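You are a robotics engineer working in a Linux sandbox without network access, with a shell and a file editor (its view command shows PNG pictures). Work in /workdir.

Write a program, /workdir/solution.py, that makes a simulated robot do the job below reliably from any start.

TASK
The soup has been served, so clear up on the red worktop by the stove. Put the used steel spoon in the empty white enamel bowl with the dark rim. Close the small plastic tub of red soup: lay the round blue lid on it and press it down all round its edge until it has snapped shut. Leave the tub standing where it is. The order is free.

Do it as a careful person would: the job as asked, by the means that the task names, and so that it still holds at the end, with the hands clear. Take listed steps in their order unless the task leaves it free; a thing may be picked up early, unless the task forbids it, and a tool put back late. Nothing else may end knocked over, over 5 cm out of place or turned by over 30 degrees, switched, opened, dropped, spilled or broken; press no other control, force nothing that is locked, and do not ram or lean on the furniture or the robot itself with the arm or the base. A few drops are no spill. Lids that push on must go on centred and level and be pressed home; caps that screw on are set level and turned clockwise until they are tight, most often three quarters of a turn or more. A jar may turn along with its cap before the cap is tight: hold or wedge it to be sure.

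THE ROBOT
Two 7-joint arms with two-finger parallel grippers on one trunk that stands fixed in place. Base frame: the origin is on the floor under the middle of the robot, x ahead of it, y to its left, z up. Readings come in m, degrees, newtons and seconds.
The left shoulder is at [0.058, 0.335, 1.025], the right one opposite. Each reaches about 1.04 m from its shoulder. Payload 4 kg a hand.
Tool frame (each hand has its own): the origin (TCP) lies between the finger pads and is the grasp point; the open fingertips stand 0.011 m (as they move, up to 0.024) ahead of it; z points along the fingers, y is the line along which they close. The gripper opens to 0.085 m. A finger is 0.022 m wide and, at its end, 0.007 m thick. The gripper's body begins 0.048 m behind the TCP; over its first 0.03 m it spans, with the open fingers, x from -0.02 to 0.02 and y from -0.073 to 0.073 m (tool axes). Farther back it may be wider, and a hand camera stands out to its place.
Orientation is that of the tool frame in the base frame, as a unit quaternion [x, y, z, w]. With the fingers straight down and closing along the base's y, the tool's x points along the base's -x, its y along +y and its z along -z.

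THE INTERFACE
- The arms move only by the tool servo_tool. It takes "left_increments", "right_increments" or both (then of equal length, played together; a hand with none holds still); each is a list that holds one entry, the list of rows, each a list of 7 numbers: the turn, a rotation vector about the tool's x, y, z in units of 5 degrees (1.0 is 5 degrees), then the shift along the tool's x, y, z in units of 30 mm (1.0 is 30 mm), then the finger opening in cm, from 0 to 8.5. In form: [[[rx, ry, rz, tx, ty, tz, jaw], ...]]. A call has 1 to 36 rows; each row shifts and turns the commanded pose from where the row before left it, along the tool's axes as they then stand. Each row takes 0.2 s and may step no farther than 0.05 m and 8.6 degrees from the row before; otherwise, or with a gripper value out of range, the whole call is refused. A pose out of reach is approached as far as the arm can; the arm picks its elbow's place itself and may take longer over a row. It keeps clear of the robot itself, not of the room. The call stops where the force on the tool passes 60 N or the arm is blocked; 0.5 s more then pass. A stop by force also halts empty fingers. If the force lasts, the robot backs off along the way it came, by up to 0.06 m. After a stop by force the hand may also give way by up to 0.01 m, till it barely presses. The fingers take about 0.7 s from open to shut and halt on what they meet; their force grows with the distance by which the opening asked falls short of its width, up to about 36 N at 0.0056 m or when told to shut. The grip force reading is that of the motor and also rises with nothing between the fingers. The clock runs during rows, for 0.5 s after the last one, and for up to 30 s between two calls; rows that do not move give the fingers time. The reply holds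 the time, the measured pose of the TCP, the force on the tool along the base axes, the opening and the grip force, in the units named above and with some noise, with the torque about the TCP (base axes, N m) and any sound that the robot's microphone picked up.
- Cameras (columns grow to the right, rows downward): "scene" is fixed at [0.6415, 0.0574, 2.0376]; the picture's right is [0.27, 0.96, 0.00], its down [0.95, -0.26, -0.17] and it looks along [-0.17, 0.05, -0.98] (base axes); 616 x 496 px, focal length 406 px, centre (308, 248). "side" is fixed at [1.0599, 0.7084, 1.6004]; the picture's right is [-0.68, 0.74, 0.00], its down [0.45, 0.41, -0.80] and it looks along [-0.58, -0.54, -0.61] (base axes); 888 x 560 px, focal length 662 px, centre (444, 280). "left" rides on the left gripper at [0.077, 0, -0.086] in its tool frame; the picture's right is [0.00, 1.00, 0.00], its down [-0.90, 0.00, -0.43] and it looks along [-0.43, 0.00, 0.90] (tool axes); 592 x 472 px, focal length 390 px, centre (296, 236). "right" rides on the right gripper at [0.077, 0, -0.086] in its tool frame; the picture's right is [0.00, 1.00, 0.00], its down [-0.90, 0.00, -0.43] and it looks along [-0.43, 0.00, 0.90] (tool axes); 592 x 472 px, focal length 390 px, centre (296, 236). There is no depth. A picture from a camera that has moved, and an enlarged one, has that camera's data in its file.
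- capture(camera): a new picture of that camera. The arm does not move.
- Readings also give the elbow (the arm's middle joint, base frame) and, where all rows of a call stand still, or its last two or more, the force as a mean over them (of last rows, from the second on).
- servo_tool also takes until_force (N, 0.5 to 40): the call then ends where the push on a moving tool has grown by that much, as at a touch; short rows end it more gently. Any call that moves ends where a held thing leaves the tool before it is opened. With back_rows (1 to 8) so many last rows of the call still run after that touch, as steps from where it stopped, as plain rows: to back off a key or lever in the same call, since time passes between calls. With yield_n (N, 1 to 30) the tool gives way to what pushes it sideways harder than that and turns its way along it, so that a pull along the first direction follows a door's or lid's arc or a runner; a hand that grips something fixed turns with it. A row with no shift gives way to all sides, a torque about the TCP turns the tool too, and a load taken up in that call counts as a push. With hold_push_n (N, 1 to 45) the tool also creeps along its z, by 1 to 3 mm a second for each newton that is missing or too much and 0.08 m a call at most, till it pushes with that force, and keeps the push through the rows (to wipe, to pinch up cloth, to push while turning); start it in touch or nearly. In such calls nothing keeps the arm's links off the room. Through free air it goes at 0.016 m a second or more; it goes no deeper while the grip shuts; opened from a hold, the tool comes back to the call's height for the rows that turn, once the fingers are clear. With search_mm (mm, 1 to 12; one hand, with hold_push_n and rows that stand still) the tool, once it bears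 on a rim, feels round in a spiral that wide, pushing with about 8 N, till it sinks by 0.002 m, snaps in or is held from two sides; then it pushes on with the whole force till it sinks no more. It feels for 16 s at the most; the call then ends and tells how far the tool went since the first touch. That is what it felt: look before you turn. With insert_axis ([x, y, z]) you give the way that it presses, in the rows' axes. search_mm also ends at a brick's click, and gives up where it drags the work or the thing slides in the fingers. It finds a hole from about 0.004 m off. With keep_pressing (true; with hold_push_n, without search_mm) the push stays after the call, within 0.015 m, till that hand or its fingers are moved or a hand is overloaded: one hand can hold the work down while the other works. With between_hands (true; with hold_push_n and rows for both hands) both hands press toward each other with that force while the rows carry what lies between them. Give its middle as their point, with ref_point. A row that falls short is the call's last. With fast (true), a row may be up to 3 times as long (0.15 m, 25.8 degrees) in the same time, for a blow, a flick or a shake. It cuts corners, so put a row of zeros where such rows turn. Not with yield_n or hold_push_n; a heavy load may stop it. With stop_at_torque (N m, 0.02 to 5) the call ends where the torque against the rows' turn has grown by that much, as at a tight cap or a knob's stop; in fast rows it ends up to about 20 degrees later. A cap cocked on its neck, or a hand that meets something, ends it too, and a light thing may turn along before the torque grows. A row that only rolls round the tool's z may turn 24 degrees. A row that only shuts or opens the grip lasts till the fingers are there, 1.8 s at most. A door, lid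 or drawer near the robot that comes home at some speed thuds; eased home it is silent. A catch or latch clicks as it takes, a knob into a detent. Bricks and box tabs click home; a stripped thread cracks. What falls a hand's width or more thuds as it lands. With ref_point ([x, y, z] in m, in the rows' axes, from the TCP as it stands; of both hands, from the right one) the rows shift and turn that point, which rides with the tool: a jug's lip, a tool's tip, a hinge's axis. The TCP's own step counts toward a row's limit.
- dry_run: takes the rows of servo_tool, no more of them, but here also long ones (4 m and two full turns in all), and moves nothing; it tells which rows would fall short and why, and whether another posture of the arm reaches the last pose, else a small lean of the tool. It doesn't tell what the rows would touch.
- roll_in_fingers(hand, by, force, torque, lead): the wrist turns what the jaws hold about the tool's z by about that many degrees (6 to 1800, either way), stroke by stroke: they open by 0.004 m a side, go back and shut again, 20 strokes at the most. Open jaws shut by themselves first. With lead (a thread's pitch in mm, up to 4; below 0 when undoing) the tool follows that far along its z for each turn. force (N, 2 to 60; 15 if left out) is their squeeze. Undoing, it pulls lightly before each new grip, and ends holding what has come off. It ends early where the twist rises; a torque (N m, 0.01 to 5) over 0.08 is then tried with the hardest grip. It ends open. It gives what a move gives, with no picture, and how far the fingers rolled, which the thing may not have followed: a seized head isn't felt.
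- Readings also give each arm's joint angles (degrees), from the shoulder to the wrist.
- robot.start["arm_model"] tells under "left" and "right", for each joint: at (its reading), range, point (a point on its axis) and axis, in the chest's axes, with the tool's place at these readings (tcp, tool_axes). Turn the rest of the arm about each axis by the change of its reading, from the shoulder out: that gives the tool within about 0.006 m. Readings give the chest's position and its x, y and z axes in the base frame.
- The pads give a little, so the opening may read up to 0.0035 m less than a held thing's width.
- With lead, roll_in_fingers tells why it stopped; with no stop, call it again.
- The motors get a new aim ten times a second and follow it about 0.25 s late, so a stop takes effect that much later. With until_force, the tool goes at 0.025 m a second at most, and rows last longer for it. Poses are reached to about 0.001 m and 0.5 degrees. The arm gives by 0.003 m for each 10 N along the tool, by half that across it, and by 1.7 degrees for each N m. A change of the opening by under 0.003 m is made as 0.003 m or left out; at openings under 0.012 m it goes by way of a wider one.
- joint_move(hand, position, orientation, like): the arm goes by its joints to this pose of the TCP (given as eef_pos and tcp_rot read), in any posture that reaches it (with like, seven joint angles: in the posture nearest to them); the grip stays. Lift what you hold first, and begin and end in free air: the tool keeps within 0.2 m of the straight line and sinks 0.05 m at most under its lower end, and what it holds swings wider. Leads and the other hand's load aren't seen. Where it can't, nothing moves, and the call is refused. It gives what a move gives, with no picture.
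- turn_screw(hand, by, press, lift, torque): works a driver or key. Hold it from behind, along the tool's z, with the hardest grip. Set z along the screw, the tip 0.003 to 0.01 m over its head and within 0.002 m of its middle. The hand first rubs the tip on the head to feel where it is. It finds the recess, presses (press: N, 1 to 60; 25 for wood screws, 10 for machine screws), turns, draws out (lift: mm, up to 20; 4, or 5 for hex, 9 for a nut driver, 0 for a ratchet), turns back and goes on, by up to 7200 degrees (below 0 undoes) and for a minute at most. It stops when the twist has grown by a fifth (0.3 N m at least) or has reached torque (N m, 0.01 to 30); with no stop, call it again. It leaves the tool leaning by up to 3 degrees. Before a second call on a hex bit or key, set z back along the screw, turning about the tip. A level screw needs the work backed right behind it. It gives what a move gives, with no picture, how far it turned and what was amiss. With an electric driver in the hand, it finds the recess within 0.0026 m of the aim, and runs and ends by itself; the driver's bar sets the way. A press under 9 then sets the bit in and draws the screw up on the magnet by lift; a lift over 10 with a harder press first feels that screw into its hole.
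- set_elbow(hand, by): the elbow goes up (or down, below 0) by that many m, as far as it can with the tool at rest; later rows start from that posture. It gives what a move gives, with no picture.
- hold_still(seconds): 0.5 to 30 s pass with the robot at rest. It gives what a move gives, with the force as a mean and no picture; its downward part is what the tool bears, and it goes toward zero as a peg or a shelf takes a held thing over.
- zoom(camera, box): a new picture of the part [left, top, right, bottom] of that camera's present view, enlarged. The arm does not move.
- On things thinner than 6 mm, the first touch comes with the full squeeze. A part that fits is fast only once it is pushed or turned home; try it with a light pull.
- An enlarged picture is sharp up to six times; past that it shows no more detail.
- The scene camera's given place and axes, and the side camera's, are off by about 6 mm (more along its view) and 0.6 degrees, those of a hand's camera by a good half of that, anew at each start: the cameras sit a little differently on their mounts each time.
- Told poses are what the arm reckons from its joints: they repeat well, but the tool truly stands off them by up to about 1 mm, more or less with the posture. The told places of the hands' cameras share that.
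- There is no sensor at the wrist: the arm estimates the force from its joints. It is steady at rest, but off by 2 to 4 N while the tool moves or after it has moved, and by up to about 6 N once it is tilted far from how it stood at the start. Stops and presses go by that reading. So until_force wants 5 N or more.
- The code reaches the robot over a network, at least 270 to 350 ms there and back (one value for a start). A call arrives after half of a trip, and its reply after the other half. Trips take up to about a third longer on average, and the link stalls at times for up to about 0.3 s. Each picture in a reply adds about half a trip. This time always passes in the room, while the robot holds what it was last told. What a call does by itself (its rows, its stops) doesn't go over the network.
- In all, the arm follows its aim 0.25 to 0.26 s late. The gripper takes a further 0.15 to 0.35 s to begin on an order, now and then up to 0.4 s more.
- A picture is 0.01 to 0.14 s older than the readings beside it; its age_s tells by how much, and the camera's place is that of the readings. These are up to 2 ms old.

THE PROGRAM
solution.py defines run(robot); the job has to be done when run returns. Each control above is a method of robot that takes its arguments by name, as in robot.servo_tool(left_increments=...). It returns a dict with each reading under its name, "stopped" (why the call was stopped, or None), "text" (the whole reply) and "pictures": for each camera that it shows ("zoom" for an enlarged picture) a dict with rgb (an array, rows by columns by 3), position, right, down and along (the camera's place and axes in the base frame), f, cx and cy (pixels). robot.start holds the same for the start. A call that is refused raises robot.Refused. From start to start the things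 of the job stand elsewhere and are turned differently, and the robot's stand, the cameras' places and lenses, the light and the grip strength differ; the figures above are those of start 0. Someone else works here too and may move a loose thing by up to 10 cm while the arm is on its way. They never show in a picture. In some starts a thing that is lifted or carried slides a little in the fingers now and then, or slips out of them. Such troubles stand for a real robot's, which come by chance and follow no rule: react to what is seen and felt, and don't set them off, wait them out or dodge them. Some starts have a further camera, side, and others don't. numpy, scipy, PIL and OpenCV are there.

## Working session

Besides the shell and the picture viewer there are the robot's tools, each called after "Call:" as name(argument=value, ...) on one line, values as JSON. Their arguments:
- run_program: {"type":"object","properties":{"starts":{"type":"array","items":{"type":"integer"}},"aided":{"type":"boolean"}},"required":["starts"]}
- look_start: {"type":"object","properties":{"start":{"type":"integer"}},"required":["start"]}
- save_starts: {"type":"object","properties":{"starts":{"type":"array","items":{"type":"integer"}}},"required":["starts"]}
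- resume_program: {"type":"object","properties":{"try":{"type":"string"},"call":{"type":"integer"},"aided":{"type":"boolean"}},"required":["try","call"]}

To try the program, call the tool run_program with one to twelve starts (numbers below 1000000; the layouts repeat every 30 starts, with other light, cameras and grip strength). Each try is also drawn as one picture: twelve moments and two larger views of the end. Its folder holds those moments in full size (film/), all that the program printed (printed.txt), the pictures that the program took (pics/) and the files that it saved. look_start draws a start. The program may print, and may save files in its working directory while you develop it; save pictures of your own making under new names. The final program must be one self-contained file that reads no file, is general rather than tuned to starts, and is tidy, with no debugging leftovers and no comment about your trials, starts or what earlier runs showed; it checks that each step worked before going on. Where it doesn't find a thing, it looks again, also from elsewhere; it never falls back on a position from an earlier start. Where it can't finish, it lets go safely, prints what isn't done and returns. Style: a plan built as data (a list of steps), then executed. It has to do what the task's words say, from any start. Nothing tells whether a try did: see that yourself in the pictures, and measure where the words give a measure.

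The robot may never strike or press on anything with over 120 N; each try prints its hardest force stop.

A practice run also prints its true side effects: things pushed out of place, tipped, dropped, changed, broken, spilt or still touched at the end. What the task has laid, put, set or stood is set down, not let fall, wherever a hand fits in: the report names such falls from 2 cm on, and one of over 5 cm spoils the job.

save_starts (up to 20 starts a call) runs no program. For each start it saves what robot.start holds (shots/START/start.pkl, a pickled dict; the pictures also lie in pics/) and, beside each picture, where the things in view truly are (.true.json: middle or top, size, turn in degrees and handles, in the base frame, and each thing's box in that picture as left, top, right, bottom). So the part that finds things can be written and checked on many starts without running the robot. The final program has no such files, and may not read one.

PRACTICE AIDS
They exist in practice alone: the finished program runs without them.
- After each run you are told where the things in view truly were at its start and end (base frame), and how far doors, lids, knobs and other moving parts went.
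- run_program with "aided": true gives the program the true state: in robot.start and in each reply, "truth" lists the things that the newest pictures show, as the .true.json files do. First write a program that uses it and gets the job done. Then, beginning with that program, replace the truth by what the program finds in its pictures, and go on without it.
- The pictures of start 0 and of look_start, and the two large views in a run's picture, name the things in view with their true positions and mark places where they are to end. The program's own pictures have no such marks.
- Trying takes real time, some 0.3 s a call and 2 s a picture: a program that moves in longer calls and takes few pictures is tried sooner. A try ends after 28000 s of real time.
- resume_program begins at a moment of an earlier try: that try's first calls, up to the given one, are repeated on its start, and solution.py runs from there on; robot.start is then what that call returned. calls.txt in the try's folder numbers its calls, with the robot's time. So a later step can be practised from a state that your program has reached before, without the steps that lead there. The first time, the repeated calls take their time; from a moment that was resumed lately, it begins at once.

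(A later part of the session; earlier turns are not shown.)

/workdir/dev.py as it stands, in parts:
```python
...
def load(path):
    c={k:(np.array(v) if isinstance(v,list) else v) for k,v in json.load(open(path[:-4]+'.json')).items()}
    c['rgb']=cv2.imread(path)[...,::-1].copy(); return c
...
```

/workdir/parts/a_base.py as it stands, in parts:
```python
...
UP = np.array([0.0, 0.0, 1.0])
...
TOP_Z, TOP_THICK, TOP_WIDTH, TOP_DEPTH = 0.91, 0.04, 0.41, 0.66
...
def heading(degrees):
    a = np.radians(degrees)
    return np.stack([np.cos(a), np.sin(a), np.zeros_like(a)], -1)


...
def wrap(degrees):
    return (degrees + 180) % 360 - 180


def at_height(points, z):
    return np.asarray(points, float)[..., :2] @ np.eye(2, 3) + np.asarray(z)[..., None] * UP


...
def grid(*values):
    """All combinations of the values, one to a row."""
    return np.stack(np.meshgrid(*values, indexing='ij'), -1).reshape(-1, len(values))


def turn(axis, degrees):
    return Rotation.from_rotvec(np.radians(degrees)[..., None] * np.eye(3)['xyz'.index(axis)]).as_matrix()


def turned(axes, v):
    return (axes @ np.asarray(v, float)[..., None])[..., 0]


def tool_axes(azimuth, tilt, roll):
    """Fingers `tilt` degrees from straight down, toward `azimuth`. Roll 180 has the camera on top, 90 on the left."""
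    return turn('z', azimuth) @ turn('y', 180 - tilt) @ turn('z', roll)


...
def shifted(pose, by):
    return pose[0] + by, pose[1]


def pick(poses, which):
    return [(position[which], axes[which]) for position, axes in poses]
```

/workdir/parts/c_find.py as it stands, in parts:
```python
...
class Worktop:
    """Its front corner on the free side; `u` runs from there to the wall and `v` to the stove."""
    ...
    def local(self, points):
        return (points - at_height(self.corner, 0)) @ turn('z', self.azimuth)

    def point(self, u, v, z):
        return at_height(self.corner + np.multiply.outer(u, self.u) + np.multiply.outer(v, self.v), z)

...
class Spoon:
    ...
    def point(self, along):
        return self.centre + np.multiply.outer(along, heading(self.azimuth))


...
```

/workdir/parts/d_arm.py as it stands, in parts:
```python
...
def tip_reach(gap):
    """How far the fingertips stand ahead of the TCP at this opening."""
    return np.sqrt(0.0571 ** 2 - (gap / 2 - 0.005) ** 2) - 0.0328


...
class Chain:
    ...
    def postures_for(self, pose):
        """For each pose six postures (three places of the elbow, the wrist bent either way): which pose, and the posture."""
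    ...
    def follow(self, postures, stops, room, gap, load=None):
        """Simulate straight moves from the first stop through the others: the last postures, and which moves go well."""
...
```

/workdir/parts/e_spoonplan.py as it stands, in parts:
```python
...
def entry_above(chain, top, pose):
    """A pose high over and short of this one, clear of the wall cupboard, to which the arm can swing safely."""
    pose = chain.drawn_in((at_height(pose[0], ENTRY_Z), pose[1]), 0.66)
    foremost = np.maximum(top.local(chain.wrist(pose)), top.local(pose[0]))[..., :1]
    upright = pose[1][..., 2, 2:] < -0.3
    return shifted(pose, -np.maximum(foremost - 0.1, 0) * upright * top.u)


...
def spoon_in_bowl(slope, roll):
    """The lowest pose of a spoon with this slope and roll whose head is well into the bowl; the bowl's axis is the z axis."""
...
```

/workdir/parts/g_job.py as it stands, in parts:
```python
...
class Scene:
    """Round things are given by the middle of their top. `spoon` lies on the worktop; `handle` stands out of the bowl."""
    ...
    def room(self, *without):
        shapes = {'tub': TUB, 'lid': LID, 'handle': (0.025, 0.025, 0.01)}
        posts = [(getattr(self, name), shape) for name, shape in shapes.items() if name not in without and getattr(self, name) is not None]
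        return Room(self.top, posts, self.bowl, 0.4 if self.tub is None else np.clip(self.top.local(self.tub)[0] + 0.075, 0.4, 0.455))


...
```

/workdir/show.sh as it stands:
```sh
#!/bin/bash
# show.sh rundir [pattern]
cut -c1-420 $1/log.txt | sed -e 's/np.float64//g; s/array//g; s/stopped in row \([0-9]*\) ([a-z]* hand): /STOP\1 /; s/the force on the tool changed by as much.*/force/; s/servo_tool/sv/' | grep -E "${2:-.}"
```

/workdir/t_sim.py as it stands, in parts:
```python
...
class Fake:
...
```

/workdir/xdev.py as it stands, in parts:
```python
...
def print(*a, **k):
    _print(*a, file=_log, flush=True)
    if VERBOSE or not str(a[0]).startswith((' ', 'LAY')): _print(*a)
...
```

View /workdir/tmp/m.png

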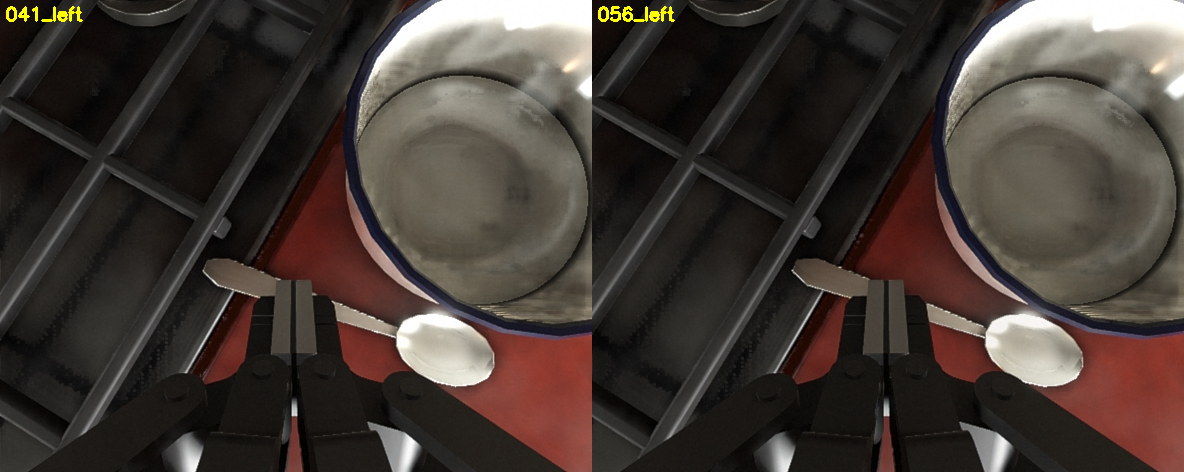

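```bash
cd /workdir; cp -r parts parts_v1; python3 - <<'E'
exec(''.join(open(f'parts/{p}.py').read() for p in('a_base','b_view','c_find')))
import pickle
L=pickle.load(open('tmp/layouts.pkl','rb'))
np.set_printoptions(suppress=True,precision=0,linewidth=200)
for s in range(30):
    l=L[s]; top=Worktop(l['corner'],-45.)
    f=lambda p:(top.local(p)[:2]*1000).round().astype(int)
    print(s,(l['corner'][:2]*1000).round().astype(int),'sp',f(l['spoon'][0]),int(wrap(l['spoon'][1]+45)),'lid',f(l['lid']),'tub',f(l['tub']),'bowl',f(l['bowl']))
E
./show.sh runs/050_start151 | grep -v 'fit_round\|fit_tilted\|fit_worktop\|find_lid\|find_tub\|find_bowl\|capture' | awk '/#5[0-9] /{p=1} /#7[0-9] /{p=0} p' | cut -c1-150 | sed 's/  */ /g'; cat t_why.py t_sim.py t_sim_hooks.py
```

```text
0 [498 -18] sp [ 55 323] 118 lid [85 55] tub [275 103] bowl [214 283]
1 [430 -23] sp [ 36 275] -83 lid [161  90] tub [367 116] bowl [352 328]
2 [431 -86] sp [ 84 314] -60 lid [158  86] tub [391  50] bowl [308 266]
3 [466 -55] sp [ 39 154] 83 lid [151  89] tub [303 108] bowl [247 283]
4 [395  21] sp [105 280] -35 lid [132  86] tub [291  53] bowl [297 289]
5 [511 -31] sp [ 79 330] -165 lid [182  91] tub [354  55] bowl [330 327]
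6 [511 -25] sp [ 43 301] 41 lid [128  88] tub [313  84] bowl [296 275]
7 [471 -60] sp [ 42 260] 102 lid [132  88] tub [317  70] bowl [303 303]
8 [427 -17] sp [132 326] 69 lid [161  89] tub [367 150] bowl [312 325]
9 [465 -54] sp [ 54 260] 65 lid [147  88] tub [278  98] bowl [290 292]
10 [507 -23] sp [114 254] 67 lid [174  88] tub [342  89] bowl [311 292]
11 [464  20] sp [106 268] -96 lid [127  88] tub [314  64] bowl [305 303]
12 [463 -52] sp [135 276] -6 lid [179  89] tub [312  85] bowl [329 324]
13 [470 -54] sp [ 85 323] 92 lid [82 50] tub [272  49] bowl [265 312]
14 [466 -55] sp [ 84 303] -76 lid [82 49] tub [233  77] bowl [266 271]
15 [470 -59] sp [131 331] 15 lid [180  89] tub [365 109] bowl [355 314]
16 [400 -57] sp [137 339] 63 lid [149  89] tub [344 170] bowl [297 322]
17 [322 -49] sp [ 72 326] -146 lid [141  87] tub [291 104] bowl [293 323]
18 [432 -20] sp [ 87 218] -102 lid [79 50] tub [254  58] bowl [238 280]
19 [503 -24] sp [ 81 305] -145 lid [199  90] tub [386  77] bowl [309 324]
20 [431 -17] sp [ 72 249] -127 lid [83 53] tub [260  96] bowl [249 338]
21 [464 -49] sp [109 261] 53 lid [138  87] tub [281 151] bowl [289 322]
22 [472 -56] sp [107 292] -121 lid [169  87] tub [354  52] bowl [318 320]
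23 [469 -58] sp [ 66 344] -50 lid [180  90] tub [358  81] bowl [361 344]
24 [468 -53] sp [ 52 310] 88 lid [134  87] tub [316  69] bowl [324 333]
25 [472 -57] sp [197 332] 67 lid [194  89] tub [366 115] bowl [342 322]
26 [467 -57] sp [ 65 300] -58 lid [114  89] tub [324 155] bowl [263 324]
27 [433 -87] sp [ 37 267] 80 lid [157  86] tub [300  62] bowl [215 296]
28 [466 -53] sp [ 27 272] -93 lid [83 56] tub [240  68] bowl [233 291]
29 [501 -16] sp [157 255] -92 lid [194  87] tub [323 162] bowl [344 322]
 #50 joint_move l t=121 [0.7232, 0.1367, 1.1599] F [-1.6, -1.9, 4.2] gap 0.0 G 21.8 [17 28 1 58 0 59 -1]
 #51 sv l t=124 [0.8592, 0.0802, 1.037] F [-0.8, -0.3, 0.9] gap 0.0 G 22.0 [18 55 2 30 0 60 -3]
 fit_spoon -> (Spoon(centre=([0.8579, 0.0503, 0.91 ]), azimuth=(235.2165968790453)), 0.383)
 #53 sv l t=126 [0.867, 0.0772, 0.9617] F [0.3, -1.4, 0.1] gap 0.0 G 21.6 [18 58 2 39 0 48 -3]
 #54 sv l t=130 [0.8676, 0.0768, 0.9394] F [-1.3, -0.1, 0.8] gap 0.0 G 16.9 [19 58 2 41 0 45 -3] STOP15 force
 #55 sv l t=130 [0.8679, 0.0767, 0.9393] F [-2.3, -0.8, 3.9] gap 0.0 G 16.7 [18 58 2 42 0 45 -3]
 #56 sv l t=138 [0.6634, 0.1223, 0.9364] F [2.1, -2.0, 3.1] gap 0.0 G 21.5 [-17 49 -41 75 -2 48 68]
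 #57 sv l t=140 [0.6637, 0.1218, 0.9675] F [-1.3, -1.7, -2.2] gap 0.0 G 22.3 [-17 47 -42 73 -3 52 66]
 #58 sv l t=142 [0.6586, 0.1386, 0.9918] F [0.2, -0.2, -0.5] gap 0.0 G 21.5 [-19 45 -42 72 -3 56 66]
 #59 sv l t=144 [0.6422, 0.1398, 1.1607] F [-2.0, -2.0, -1.3] gap 0.0 G 21.9 [-16 37 -43 51 -5 80 58]
 #60 joint_move l t=146 [0.5527, 0.1443, 1.2945] F [-1.2, -1.1, -1.0] gap 0.0 G 21.2 [-10 6 -18 71 -25 68 39]
 #61 sv l t=148 [0.5527, 0.1442, 1.2947] F [-1.2, -1.1, -1.0] gap 0.0852 G 0.0 [-10 6 -18 71 -25 68 39]
 fit_spoon -> (Spoon(centre=([0.808, 0.06 , 0.91 ]), azimuth=(253.6411695199614)), 0.857)
 #63 sv l t=152 [0.5527, 0.1442, 1.2947] F [-1.1, -1.0, -1.1] gap 0.0 G 20.1 [-10 6 -18 71 -25 68 39]
 #64 joint_move l t=155 [0.7209, 0.1335, 1.16] F [-1.1, -0.2, 1.6] gap 0.0 G 19.4 [18 28 1 58 0 59 -2]
 #65 sv l t=158 [0.8109, 0.0898, 1.0359] F [-1.4, -1.7, 0.7] gap 0.0 G 20.2 [19 45 2 50 1 50 -3]
 fit_spoon -> (Spoon(centre=([0.8083, 0.0595, 0.91 ]), azimuth=(253.3868535804551)), 0.714)
 #67 sv l t=159 [0.8103, 0.0902, 0.9618] F [-0.4, -1.2, -0.1] gap 0.0 G 19.8 [19 48 2 60 1 38 -4]
 #68 sv l t=163 [0.8114, 0.0901, 0.9394] F [-1.6, -1.3, 3.6] gap 0.0 G 17.4 [19 49 2 61 1 35 -4] STOP15 force
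 #69 sv l t=164 [0.8118, 0.09, 0.9393] F [-2.9, -0.9, 7.0] gap 0.0 G 17.4 [19 49 2 62 1 35 -4]
import sys, collections
src=open('t_sim.py').read().split("if __name__")[0]; exec(src)
_plan=Arm.plan; seen=set()
def plan(self, room, stops, gap, costs):
    try: return _plan(self, room, stops, gap, costs)
    except Trouble:
        key=(len(stops),len(costs),round(float(stops[-1][0].sum()),3))
        if key in seen: raise
        seen.add(key)
        ch=self.chain; C=collections.Counter(); fin=np.isfinite(costs)
        st=np.array([ch.stretch(s) for s in stops]); ok=fin&(st<0.722).all(0)
        print('PLANFAIL stops',len(stops),'cands',len(costs),'free',fin.sum(),'stretch ok',ok.sum(),'min stretch',st.min(1).round(2),file=sys.stderr)
        idx=np.nonzero(ok)[0]
        if len(idx):
            which,q=ch.postures_for(pick(stops,idx)[0]); S=pick(stops,idx[which]); live=np.ones(len(q),bool); print(' postures',len(q),'of cands',len(set(which)),file=sys.stderr)
            for k,(a,b) in enumerate(zip(S,S[1:]) if len(q) else []):
                for pose in between(a,b,0.025,8):
                    q,re=ch.solve(q,pose,3); B=ch.balls(q,gap); cl=room.is_clear(B); al=ch.allows(q)
                    for i in np.nonzero(live&~(re&cl&al))[0]:
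                        if not re[i]: why='reach'
                        elif not al[i]: why='limit%d'%np.argmax(np.maximum(ch.range[:,0]-q[i],q[i]-ch.range[:,1]))
                        else:
                            j=[j for j in range(B.shape[1]) if not room.is_clear(B[i,j:j+1])][0]; why='ball%d@%s'%(j,room.top.local(B[i,j,:3]).round(1))
                        C[k,why]+=1
                    live&=re&cl&al
            print(' ',C.most_common(12),file=sys.stderr)
        raise
Arm.plan=plan
ONLY, moved, seed = sys.argv[1], sys.argv[2], int(sys.argv[3])
if ONLY == 'spoon': del PLAN[1:]
if ONLY == 'lay': del PLAN[2:]; ONLY='lid'
for n in map(int, sys.argv[4:]): one(n, moved, seed)
"""Planning-only simulation: kinematic robot, true scene instead of vision."""
import sys, time, pickle, copy, io, contextlib
exec(''.join(open(f).read() for f in sorted(__import__('glob').glob('parts/*.py'))))
import dev
np.set_printoptions(suppress=True, precision=3, linewidth=200)
L = pickle.load(open('tmp/layouts.pkl', 'rb'))
calibrate = lambda *a: None
class Fake:
    class Refused(Exception): pass
    def __init__(s, n):
        s.start = dev.start(n); s.r = {k: v for k, v in s.start.items() if k.startswith(('left_', 'right_'))}
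        s.ch = {h: Chain(s.start['arm_model'][h], np.array(s.start['chest position']), np.array(s.start['chest axes'])) for h in ('left', 'right')}
        s.aim = {h: (np.array(s.r[h + '_eef_pos']), Rotation.from_quat(s.r[h + '_tcp_rot']).as_matrix()) for h in s.ch}
        s.width = 0; s.n = 0; s.jm = 0
    def reply(s, h, q, pose):
        s.n += 1; s.aim[h] = pose
        s.r.update({h + '_joint angles': q, h + '_eef_pos': pose[0], h + '_tcp_rot': Rotation.from_matrix(pose[1]).as_quat()})
        return dict(s.r, stopped=None, text='heard: snap' if s.snap else '')
    snap = False
    def servo_tool(s, left_increments=None, right_increments=None, **o):
        h = 'left' if left_increments else 'right'; p, R = s.aim[h]; q = np.array(s.r[h + '_joint angles'])
        for row in (left_increments or right_increments)[0]:
            if o.get('until_force', 0) >= 12 and (p + 0.02 * R[:, 2])[2] < 0.98: s.r[h + '_finger_gap'] = row[6] / 100; return dict(s.reply(h, q, (p, R)), stopped='as much as was asked')
            assert np.linalg.norm(row[:3]) * 5 <= 8.6 and np.linalg.norm(row[3:6]) * 0.03 <= 0.05 and 0 <= row[6] <= 8.5, row
            p = p + R @ np.array(row[3:6]) * 0.03; R = R @ Rotation.from_rotvec(np.radians(5 * np.array(row[:3]))).as_matrix()
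            qq, ok = s.ch[h].solve(q[None], (p[None], R[None]), 4); q = qq[0]
            rng = s.ch[h].range
            if not ok[0] or (q < rng[:, 0]).any() or (q > rng[:, 1]).any(): print('!! unreachable', h, p, q, ok)
            room = Room(W.top, [], None, 0.45)
            if p[2] > 0.95 and not room.is_clear(s.ch[h].balls(q[None], row[6] / 100) - [0, 0, 0, 0.005])[0]: print('!! collision', h, p, q)
        s.r[h + '_finger_gap'] = max(row[6] / 100, s.width)
        return s.reply(h, q, (p, R))
    def joint_move(s, hand, position, like, orientation):
        pose = np.array(position), Rotation.from_quat(orientation).as_matrix(); s.jm += 1
        q = s.ch[hand].solve(np.array([like]), (pose[0][None], pose[1][None]), 5)[0][0]
        return s.reply(hand, q, pose)
    def capture(s, **k): return None
exec(open('t_sim_hooks.py').read())
def displace(W, name, rng):
    for _ in range(1000):
        d = rng.uniform(0.04, 0.1) * heading(rng.uniform(0, 360))
        sp = Spoon(W.spoon.centre + d * (name == 'spoon'), W.spoon.azimuth + (name == 'spoon') * rng.uniform(-25, 25))
        P = {k: getattr(W, k) + d * (name == k) for k in ('lid', 'tub', 'bowl')}; Rr = dict(lid=0.058, tub=0.055, bowl=0.076)
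        pts = sp.point(np.linspace(-0.09, 0.09, 10)); l = W.top.local(pts)
        ok = l[:, :2].min() > 0.01 and l[:, 1].max() < 0.39 and l[:, 0].max() < 0.42
        for k in P:
            l = W.top.local(P[k]); ok &= apart(pts, P[k]).min() > Rr[k] + 0.022
            if k == name: ok &= l[:2].min() > Rr[k] * 0.8 and l[1] < 0.41 - Rr[k] and l[0] < 0.45 - Rr[k]
            for j in P: ok &= j == k or apart(P[j], P[k]) > Rr[j] + Rr[k] + 0.01
        if ok:
            W.spoon = sp
            for k in P: setattr(W, k, P[k])
            return
def one(n, moved, seed):
    global W, ROBOT
    l = L[n]; W = Scene(Worktop(l['corner'], -45.), l['bowl'], l['tub'], l['lid'], Spoon(*l['spoon']), lid_up=UP)
    if moved != 'none': displace(W, moved, np.random.default_rng(seed * 100 + n))
    if ONLY == 'lid': W.spoon, W.handle = None, W.bowl + [0.08, -0.07, 0.03]
    desc = 'spoon %s %s lid %s tub %s bowl %s' % (W.spoon and W.top.local(W.spoon.centre)[:2], W.spoon and round(W.spoon.azimuth), *(W.top.local(x)[:2] for x in (W.lid, W.tub, W.bowl)))
    ROBOT = Fake(n); out = io.StringIO(); t = time.time(); NOTES.clear()
    with contextlib.redirect_stdout(out): run(ROBOT)
    lines = [x for x in out.getvalue().splitlines() if not x.startswith(('Now', 'Done', '  ', 'LAY', 'SEAT'))]
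    print(n, moved, seed, '%.0fs' % (time.time() - t), 'jm', ROBOT.jm, *NOTES, ('\n   ' + desc + '\n   ' + '\n   '.join(list(dict.fromkeys(x[:110] for x in lines))[:5])) if lines else '', flush=True)
if __name__ == '__main__':
    ONLY, moved, seed = sys.argv[1], sys.argv[2], int(sys.argv[3])
    if ONLY == 'spoon': del PLAN[1:]
    for n in (list(map(int, sys.argv[4:])) or range(30)): one(n, moved, seed)
NOTES = []
Arm.look = lambda self: None
locate_worktop = lambda job: W.top
def survey(job):
    job.scene.top = W.top
    look_from(job, *VANTAGES[0]); job.scene = copy.deepcopy(W)
look_at_spoon = lambda job: job.scene.spoon
def look_at_lid(job, most=0): W.lid = job.scene.lid
TOUCH = {}
def touch_down(arm, pose, press):
    arm.move(pose); TOUCH['pose'] = pose
_withdraw = Arm.withdraw
def withdraw(self, top): TOUCH['end'] = self.aim; _withdraw(self, top)
Arm.withdraw = withdraw
def after(name):
    def deco(g):
        f = globals()[name]
        def h(job, *a): return g(f, job, *a)
        globals()[name] = h
        for goal in PLAN: goal.steps[:] = [h if s is f else s for s in goal.steps]
    return deco
@after('drag_spoon')
def _(f, job):
    f(job); held = held_as(TOUCH['pose'], W.spoon); p, R = TOUCH['end']
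    W.spoon = Spoon(at_height(p + R @ held[0], TOP_Z), float(bearing((R @ held[1])[:, 0]))); NOTES.append('drag' + job.arm.side[0])
@after('pick_up_spoon')
def _(f, job):
    ROBOT.width = handle_width(job.way[2]); f(job)
@after('set_spoon_in_bowl')
def _(f, job):
    held = held_as(TOUCH['pose'], W.spoon); f(job); ROBOT.width = 0; p, R = TOUCH['end']; A = R @ held[1]
    W.spoon, W.handle = None, p + R @ held[0] - 0.083 * A[:, 0]; NOTES.append('%s slope %.0f' % (job.arm.side[0], -np.degrees(np.arcsin(A[2, 0]))))
@after('slide_lid')
def _(f, job): f(job); NOTES.append('slide(%.2f %.2f)' % tuple(W.top.local(W.lid)[:2]))
@after('pick_up_lid')
def _(f, job): ROBOT.width = 0.0097; f(job)
View0 = type('V', (), dict(pale=0)); Arm.look = lambda self: View0
shows_lid = shows_bowl = lambda *a: True
fit_tilted_lid = lambda view, guess, *a, **k: (guess, UP, 1); fit_round = lambda view, image, shape, guess, *a: (guess, 1)
@after('lay_lid')
def _(f, job):
    _sj = job.arm.set_jaws
    def sj(o): ROBOT.width = 0; _sj(o)
    job.arm.set_jaws = sj
    f(job); del job.arm.set_jaws; a = np.random.uniform(-90, 0); W.lid = W.tub + 0.008 * UP + 0.004 * heading(a); W.lid_up = unit(UP + 0.07 * heading(a)); NOTES.append('off%.0f' % a)
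@after('centre_lid')
def _(f, job):
    f(job); W.lid = W.tub + 0.005 * UP; W.lid_up = UP; ROBOT.snap = True
```

```bash
cd /workdir; cat > t_face.py <<'E'
import sys; sys.argv=sys.argv[:1]+sys.argv[1:]
exec(open('t_sim.py').read().split("exec(open('t_sim_hooks")[0])
def stops_for(chain, top, bowl, tip, az, roll, laz, slope=40, depth=0.022):
    axes=tool_axes(az,90+0*az,roll); pinch=(tip-tip_reach(0)*axes[...,2],axes); h=heading(az)
    sp=tip+(0.09-depth)*h; sp=at_height(sp,TOP_Z)
    back=np.swapaxes(axes,-1,-2); held=turned(back,sp-pinch[0]),back@turn('z',az)
    p,A=spoon_in_bowl(slope,0); P=at_height(bowl,0)+turned(turn('z',laz),p); A=turn('z',laz)@A
    ax=A@np.swapaxes(held[1],-1,-2); rel=(P-turned(ax,held[0]),ax)
    look=shifted(pinch,0.085*UP-0.04*h)
    return [entry_above(chain,top,look),look,shifted(pinch,-0.035*h),pinch,shifted(pinch,0.03*UP),shifted(pinch,0.125*UP+0.03*h),shifted(rel,0.095*UP),shifted(rel,0.01*UP)],rel
print(spoon_in_bowl(40,0)[0],spoon_in_bowl(36,0)[0],spoon_in_bowl(44,0)[0])
for n in map(int,sys.argv[1:]):
    l=L[n]; top=Worktop(l['corner'],-45.); W=Scene(top,l['bowl'],l['tub'],l['lid'],None,lid_up=UP); ch=Fake(n).ch['left']
    if n==0: print(ch.range.T)
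    V,DA,R,LA=(0.14,0.18,0.22,0.26,0.30,0.34),(-45,-30,-15,0,15,30,45),(90,-90),(-45,-15,15)
    v,da,roll,laz=grid(V,DA,R,LA).T
    tip=top.point(-0.007-0.011*np.abs(np.sin(np.radians(da))),v,TOP_Z+0.0015+0*v)
    stops,rel=stops_for(ch,top,W.bowl,tip,da-45,roll,laz)
    which,q=ch.postures_for(stops[0]); q2,good=ch.follow(q,pick(stops,which),W.room(),0.025)
    ok=np.zeros(len(v),bool); ok[which[good]]=True; ok=ok.reshape(len(V),len(DA),2,len(LA))
    print(n,(l['corner'][:2]*1000).round(),' | '.join(''.join('.LRB'[int(ok[i,j,0].any())+2*int(ok[i,j,1].any())] for j in range(len(DA))) for i in range(len(V))),ok.sum((0,1,2)),flush=True)
E
export OMP_NUM_THREADS=1 OPENBLAS_NUM_THREADS=1; time (python3 t_face.py 0 1 2 3 4 5 & python3 t_face.py 16 17 19 23 27 29; wait)
```

```text
[-0.033  0.     0.972] [-0.033  0.     0.969] [-0.03   0.     0.977]
16 [400. -57.] BB....B | BBB...B | RBB.... | .RBB... | ..RB... | ...RL.. [29 27 16]
17 [322. -49.] BB....B | BB..... | .B..... | .RB.... | ..R.... | ...R... [15 16  8]
[-0.033  0.     0.972] [-0.033  0.     0.969] [-0.03   0.     0.977]
[[-175. -126. -175.    2. -175. -117. -175.]
 [ 175.  126.  175.  145.  175.  117.  175.]]
0 [498. -18.] BBBB..B | BBBB..B | RBBBB.B | .RBBBLB | ..RBBBB | ...RBBB [53 56 45]
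1 [430. -23.] BBB...L | BBB.... | RBBB... | .RBB... | ..RBB.. | ...RB.. [33 32  0]
19 [503. -24.] BBBB..B | BBBB..B | RBBBB.B | .RBBBBB | ..RBBBB | ...RBBB [53 56  0]
2 [431. -86.] BBB...B | BBB...B | RBBL..B | .RBB..B | ..RBL.B | ...RBLB [43 41  0]
23 [469. -58.] BBB...B | BBBB..B | RBBB..R | .RBBL.B | ..RBBBB | ...RBBB [ 0 50  0]
3 [466. -55.] BBB...B | BBBB..B | RBBB..B | .RBBB.B | ..RBBLB | ...RBBB [47 48 35]
27 [433. -87.] BBB...B | BBB...B | RBBB..B | .RBB..B | ..RBB.B | ...RBLB [42 41 28]
4 [395.  21.] LBB.... | BBB.... | RBB.... | .RBB... | ..RB... | ...RB.. [27 23 11]
29 [501. -16.] BBBB..B | BLBB..R | RBBBB.B | .RBBBLB | ..RBBBB | ...RBBB [ 0 55  0]
5 [511. -31.] BLBB..B | BBBB..R | RBBBBLB | .RBBBBB | ...BBBB | ...RBBB [ 0 56  0]
real	0m8.171s
user	0m14.536s
sys	0m0.353s
```

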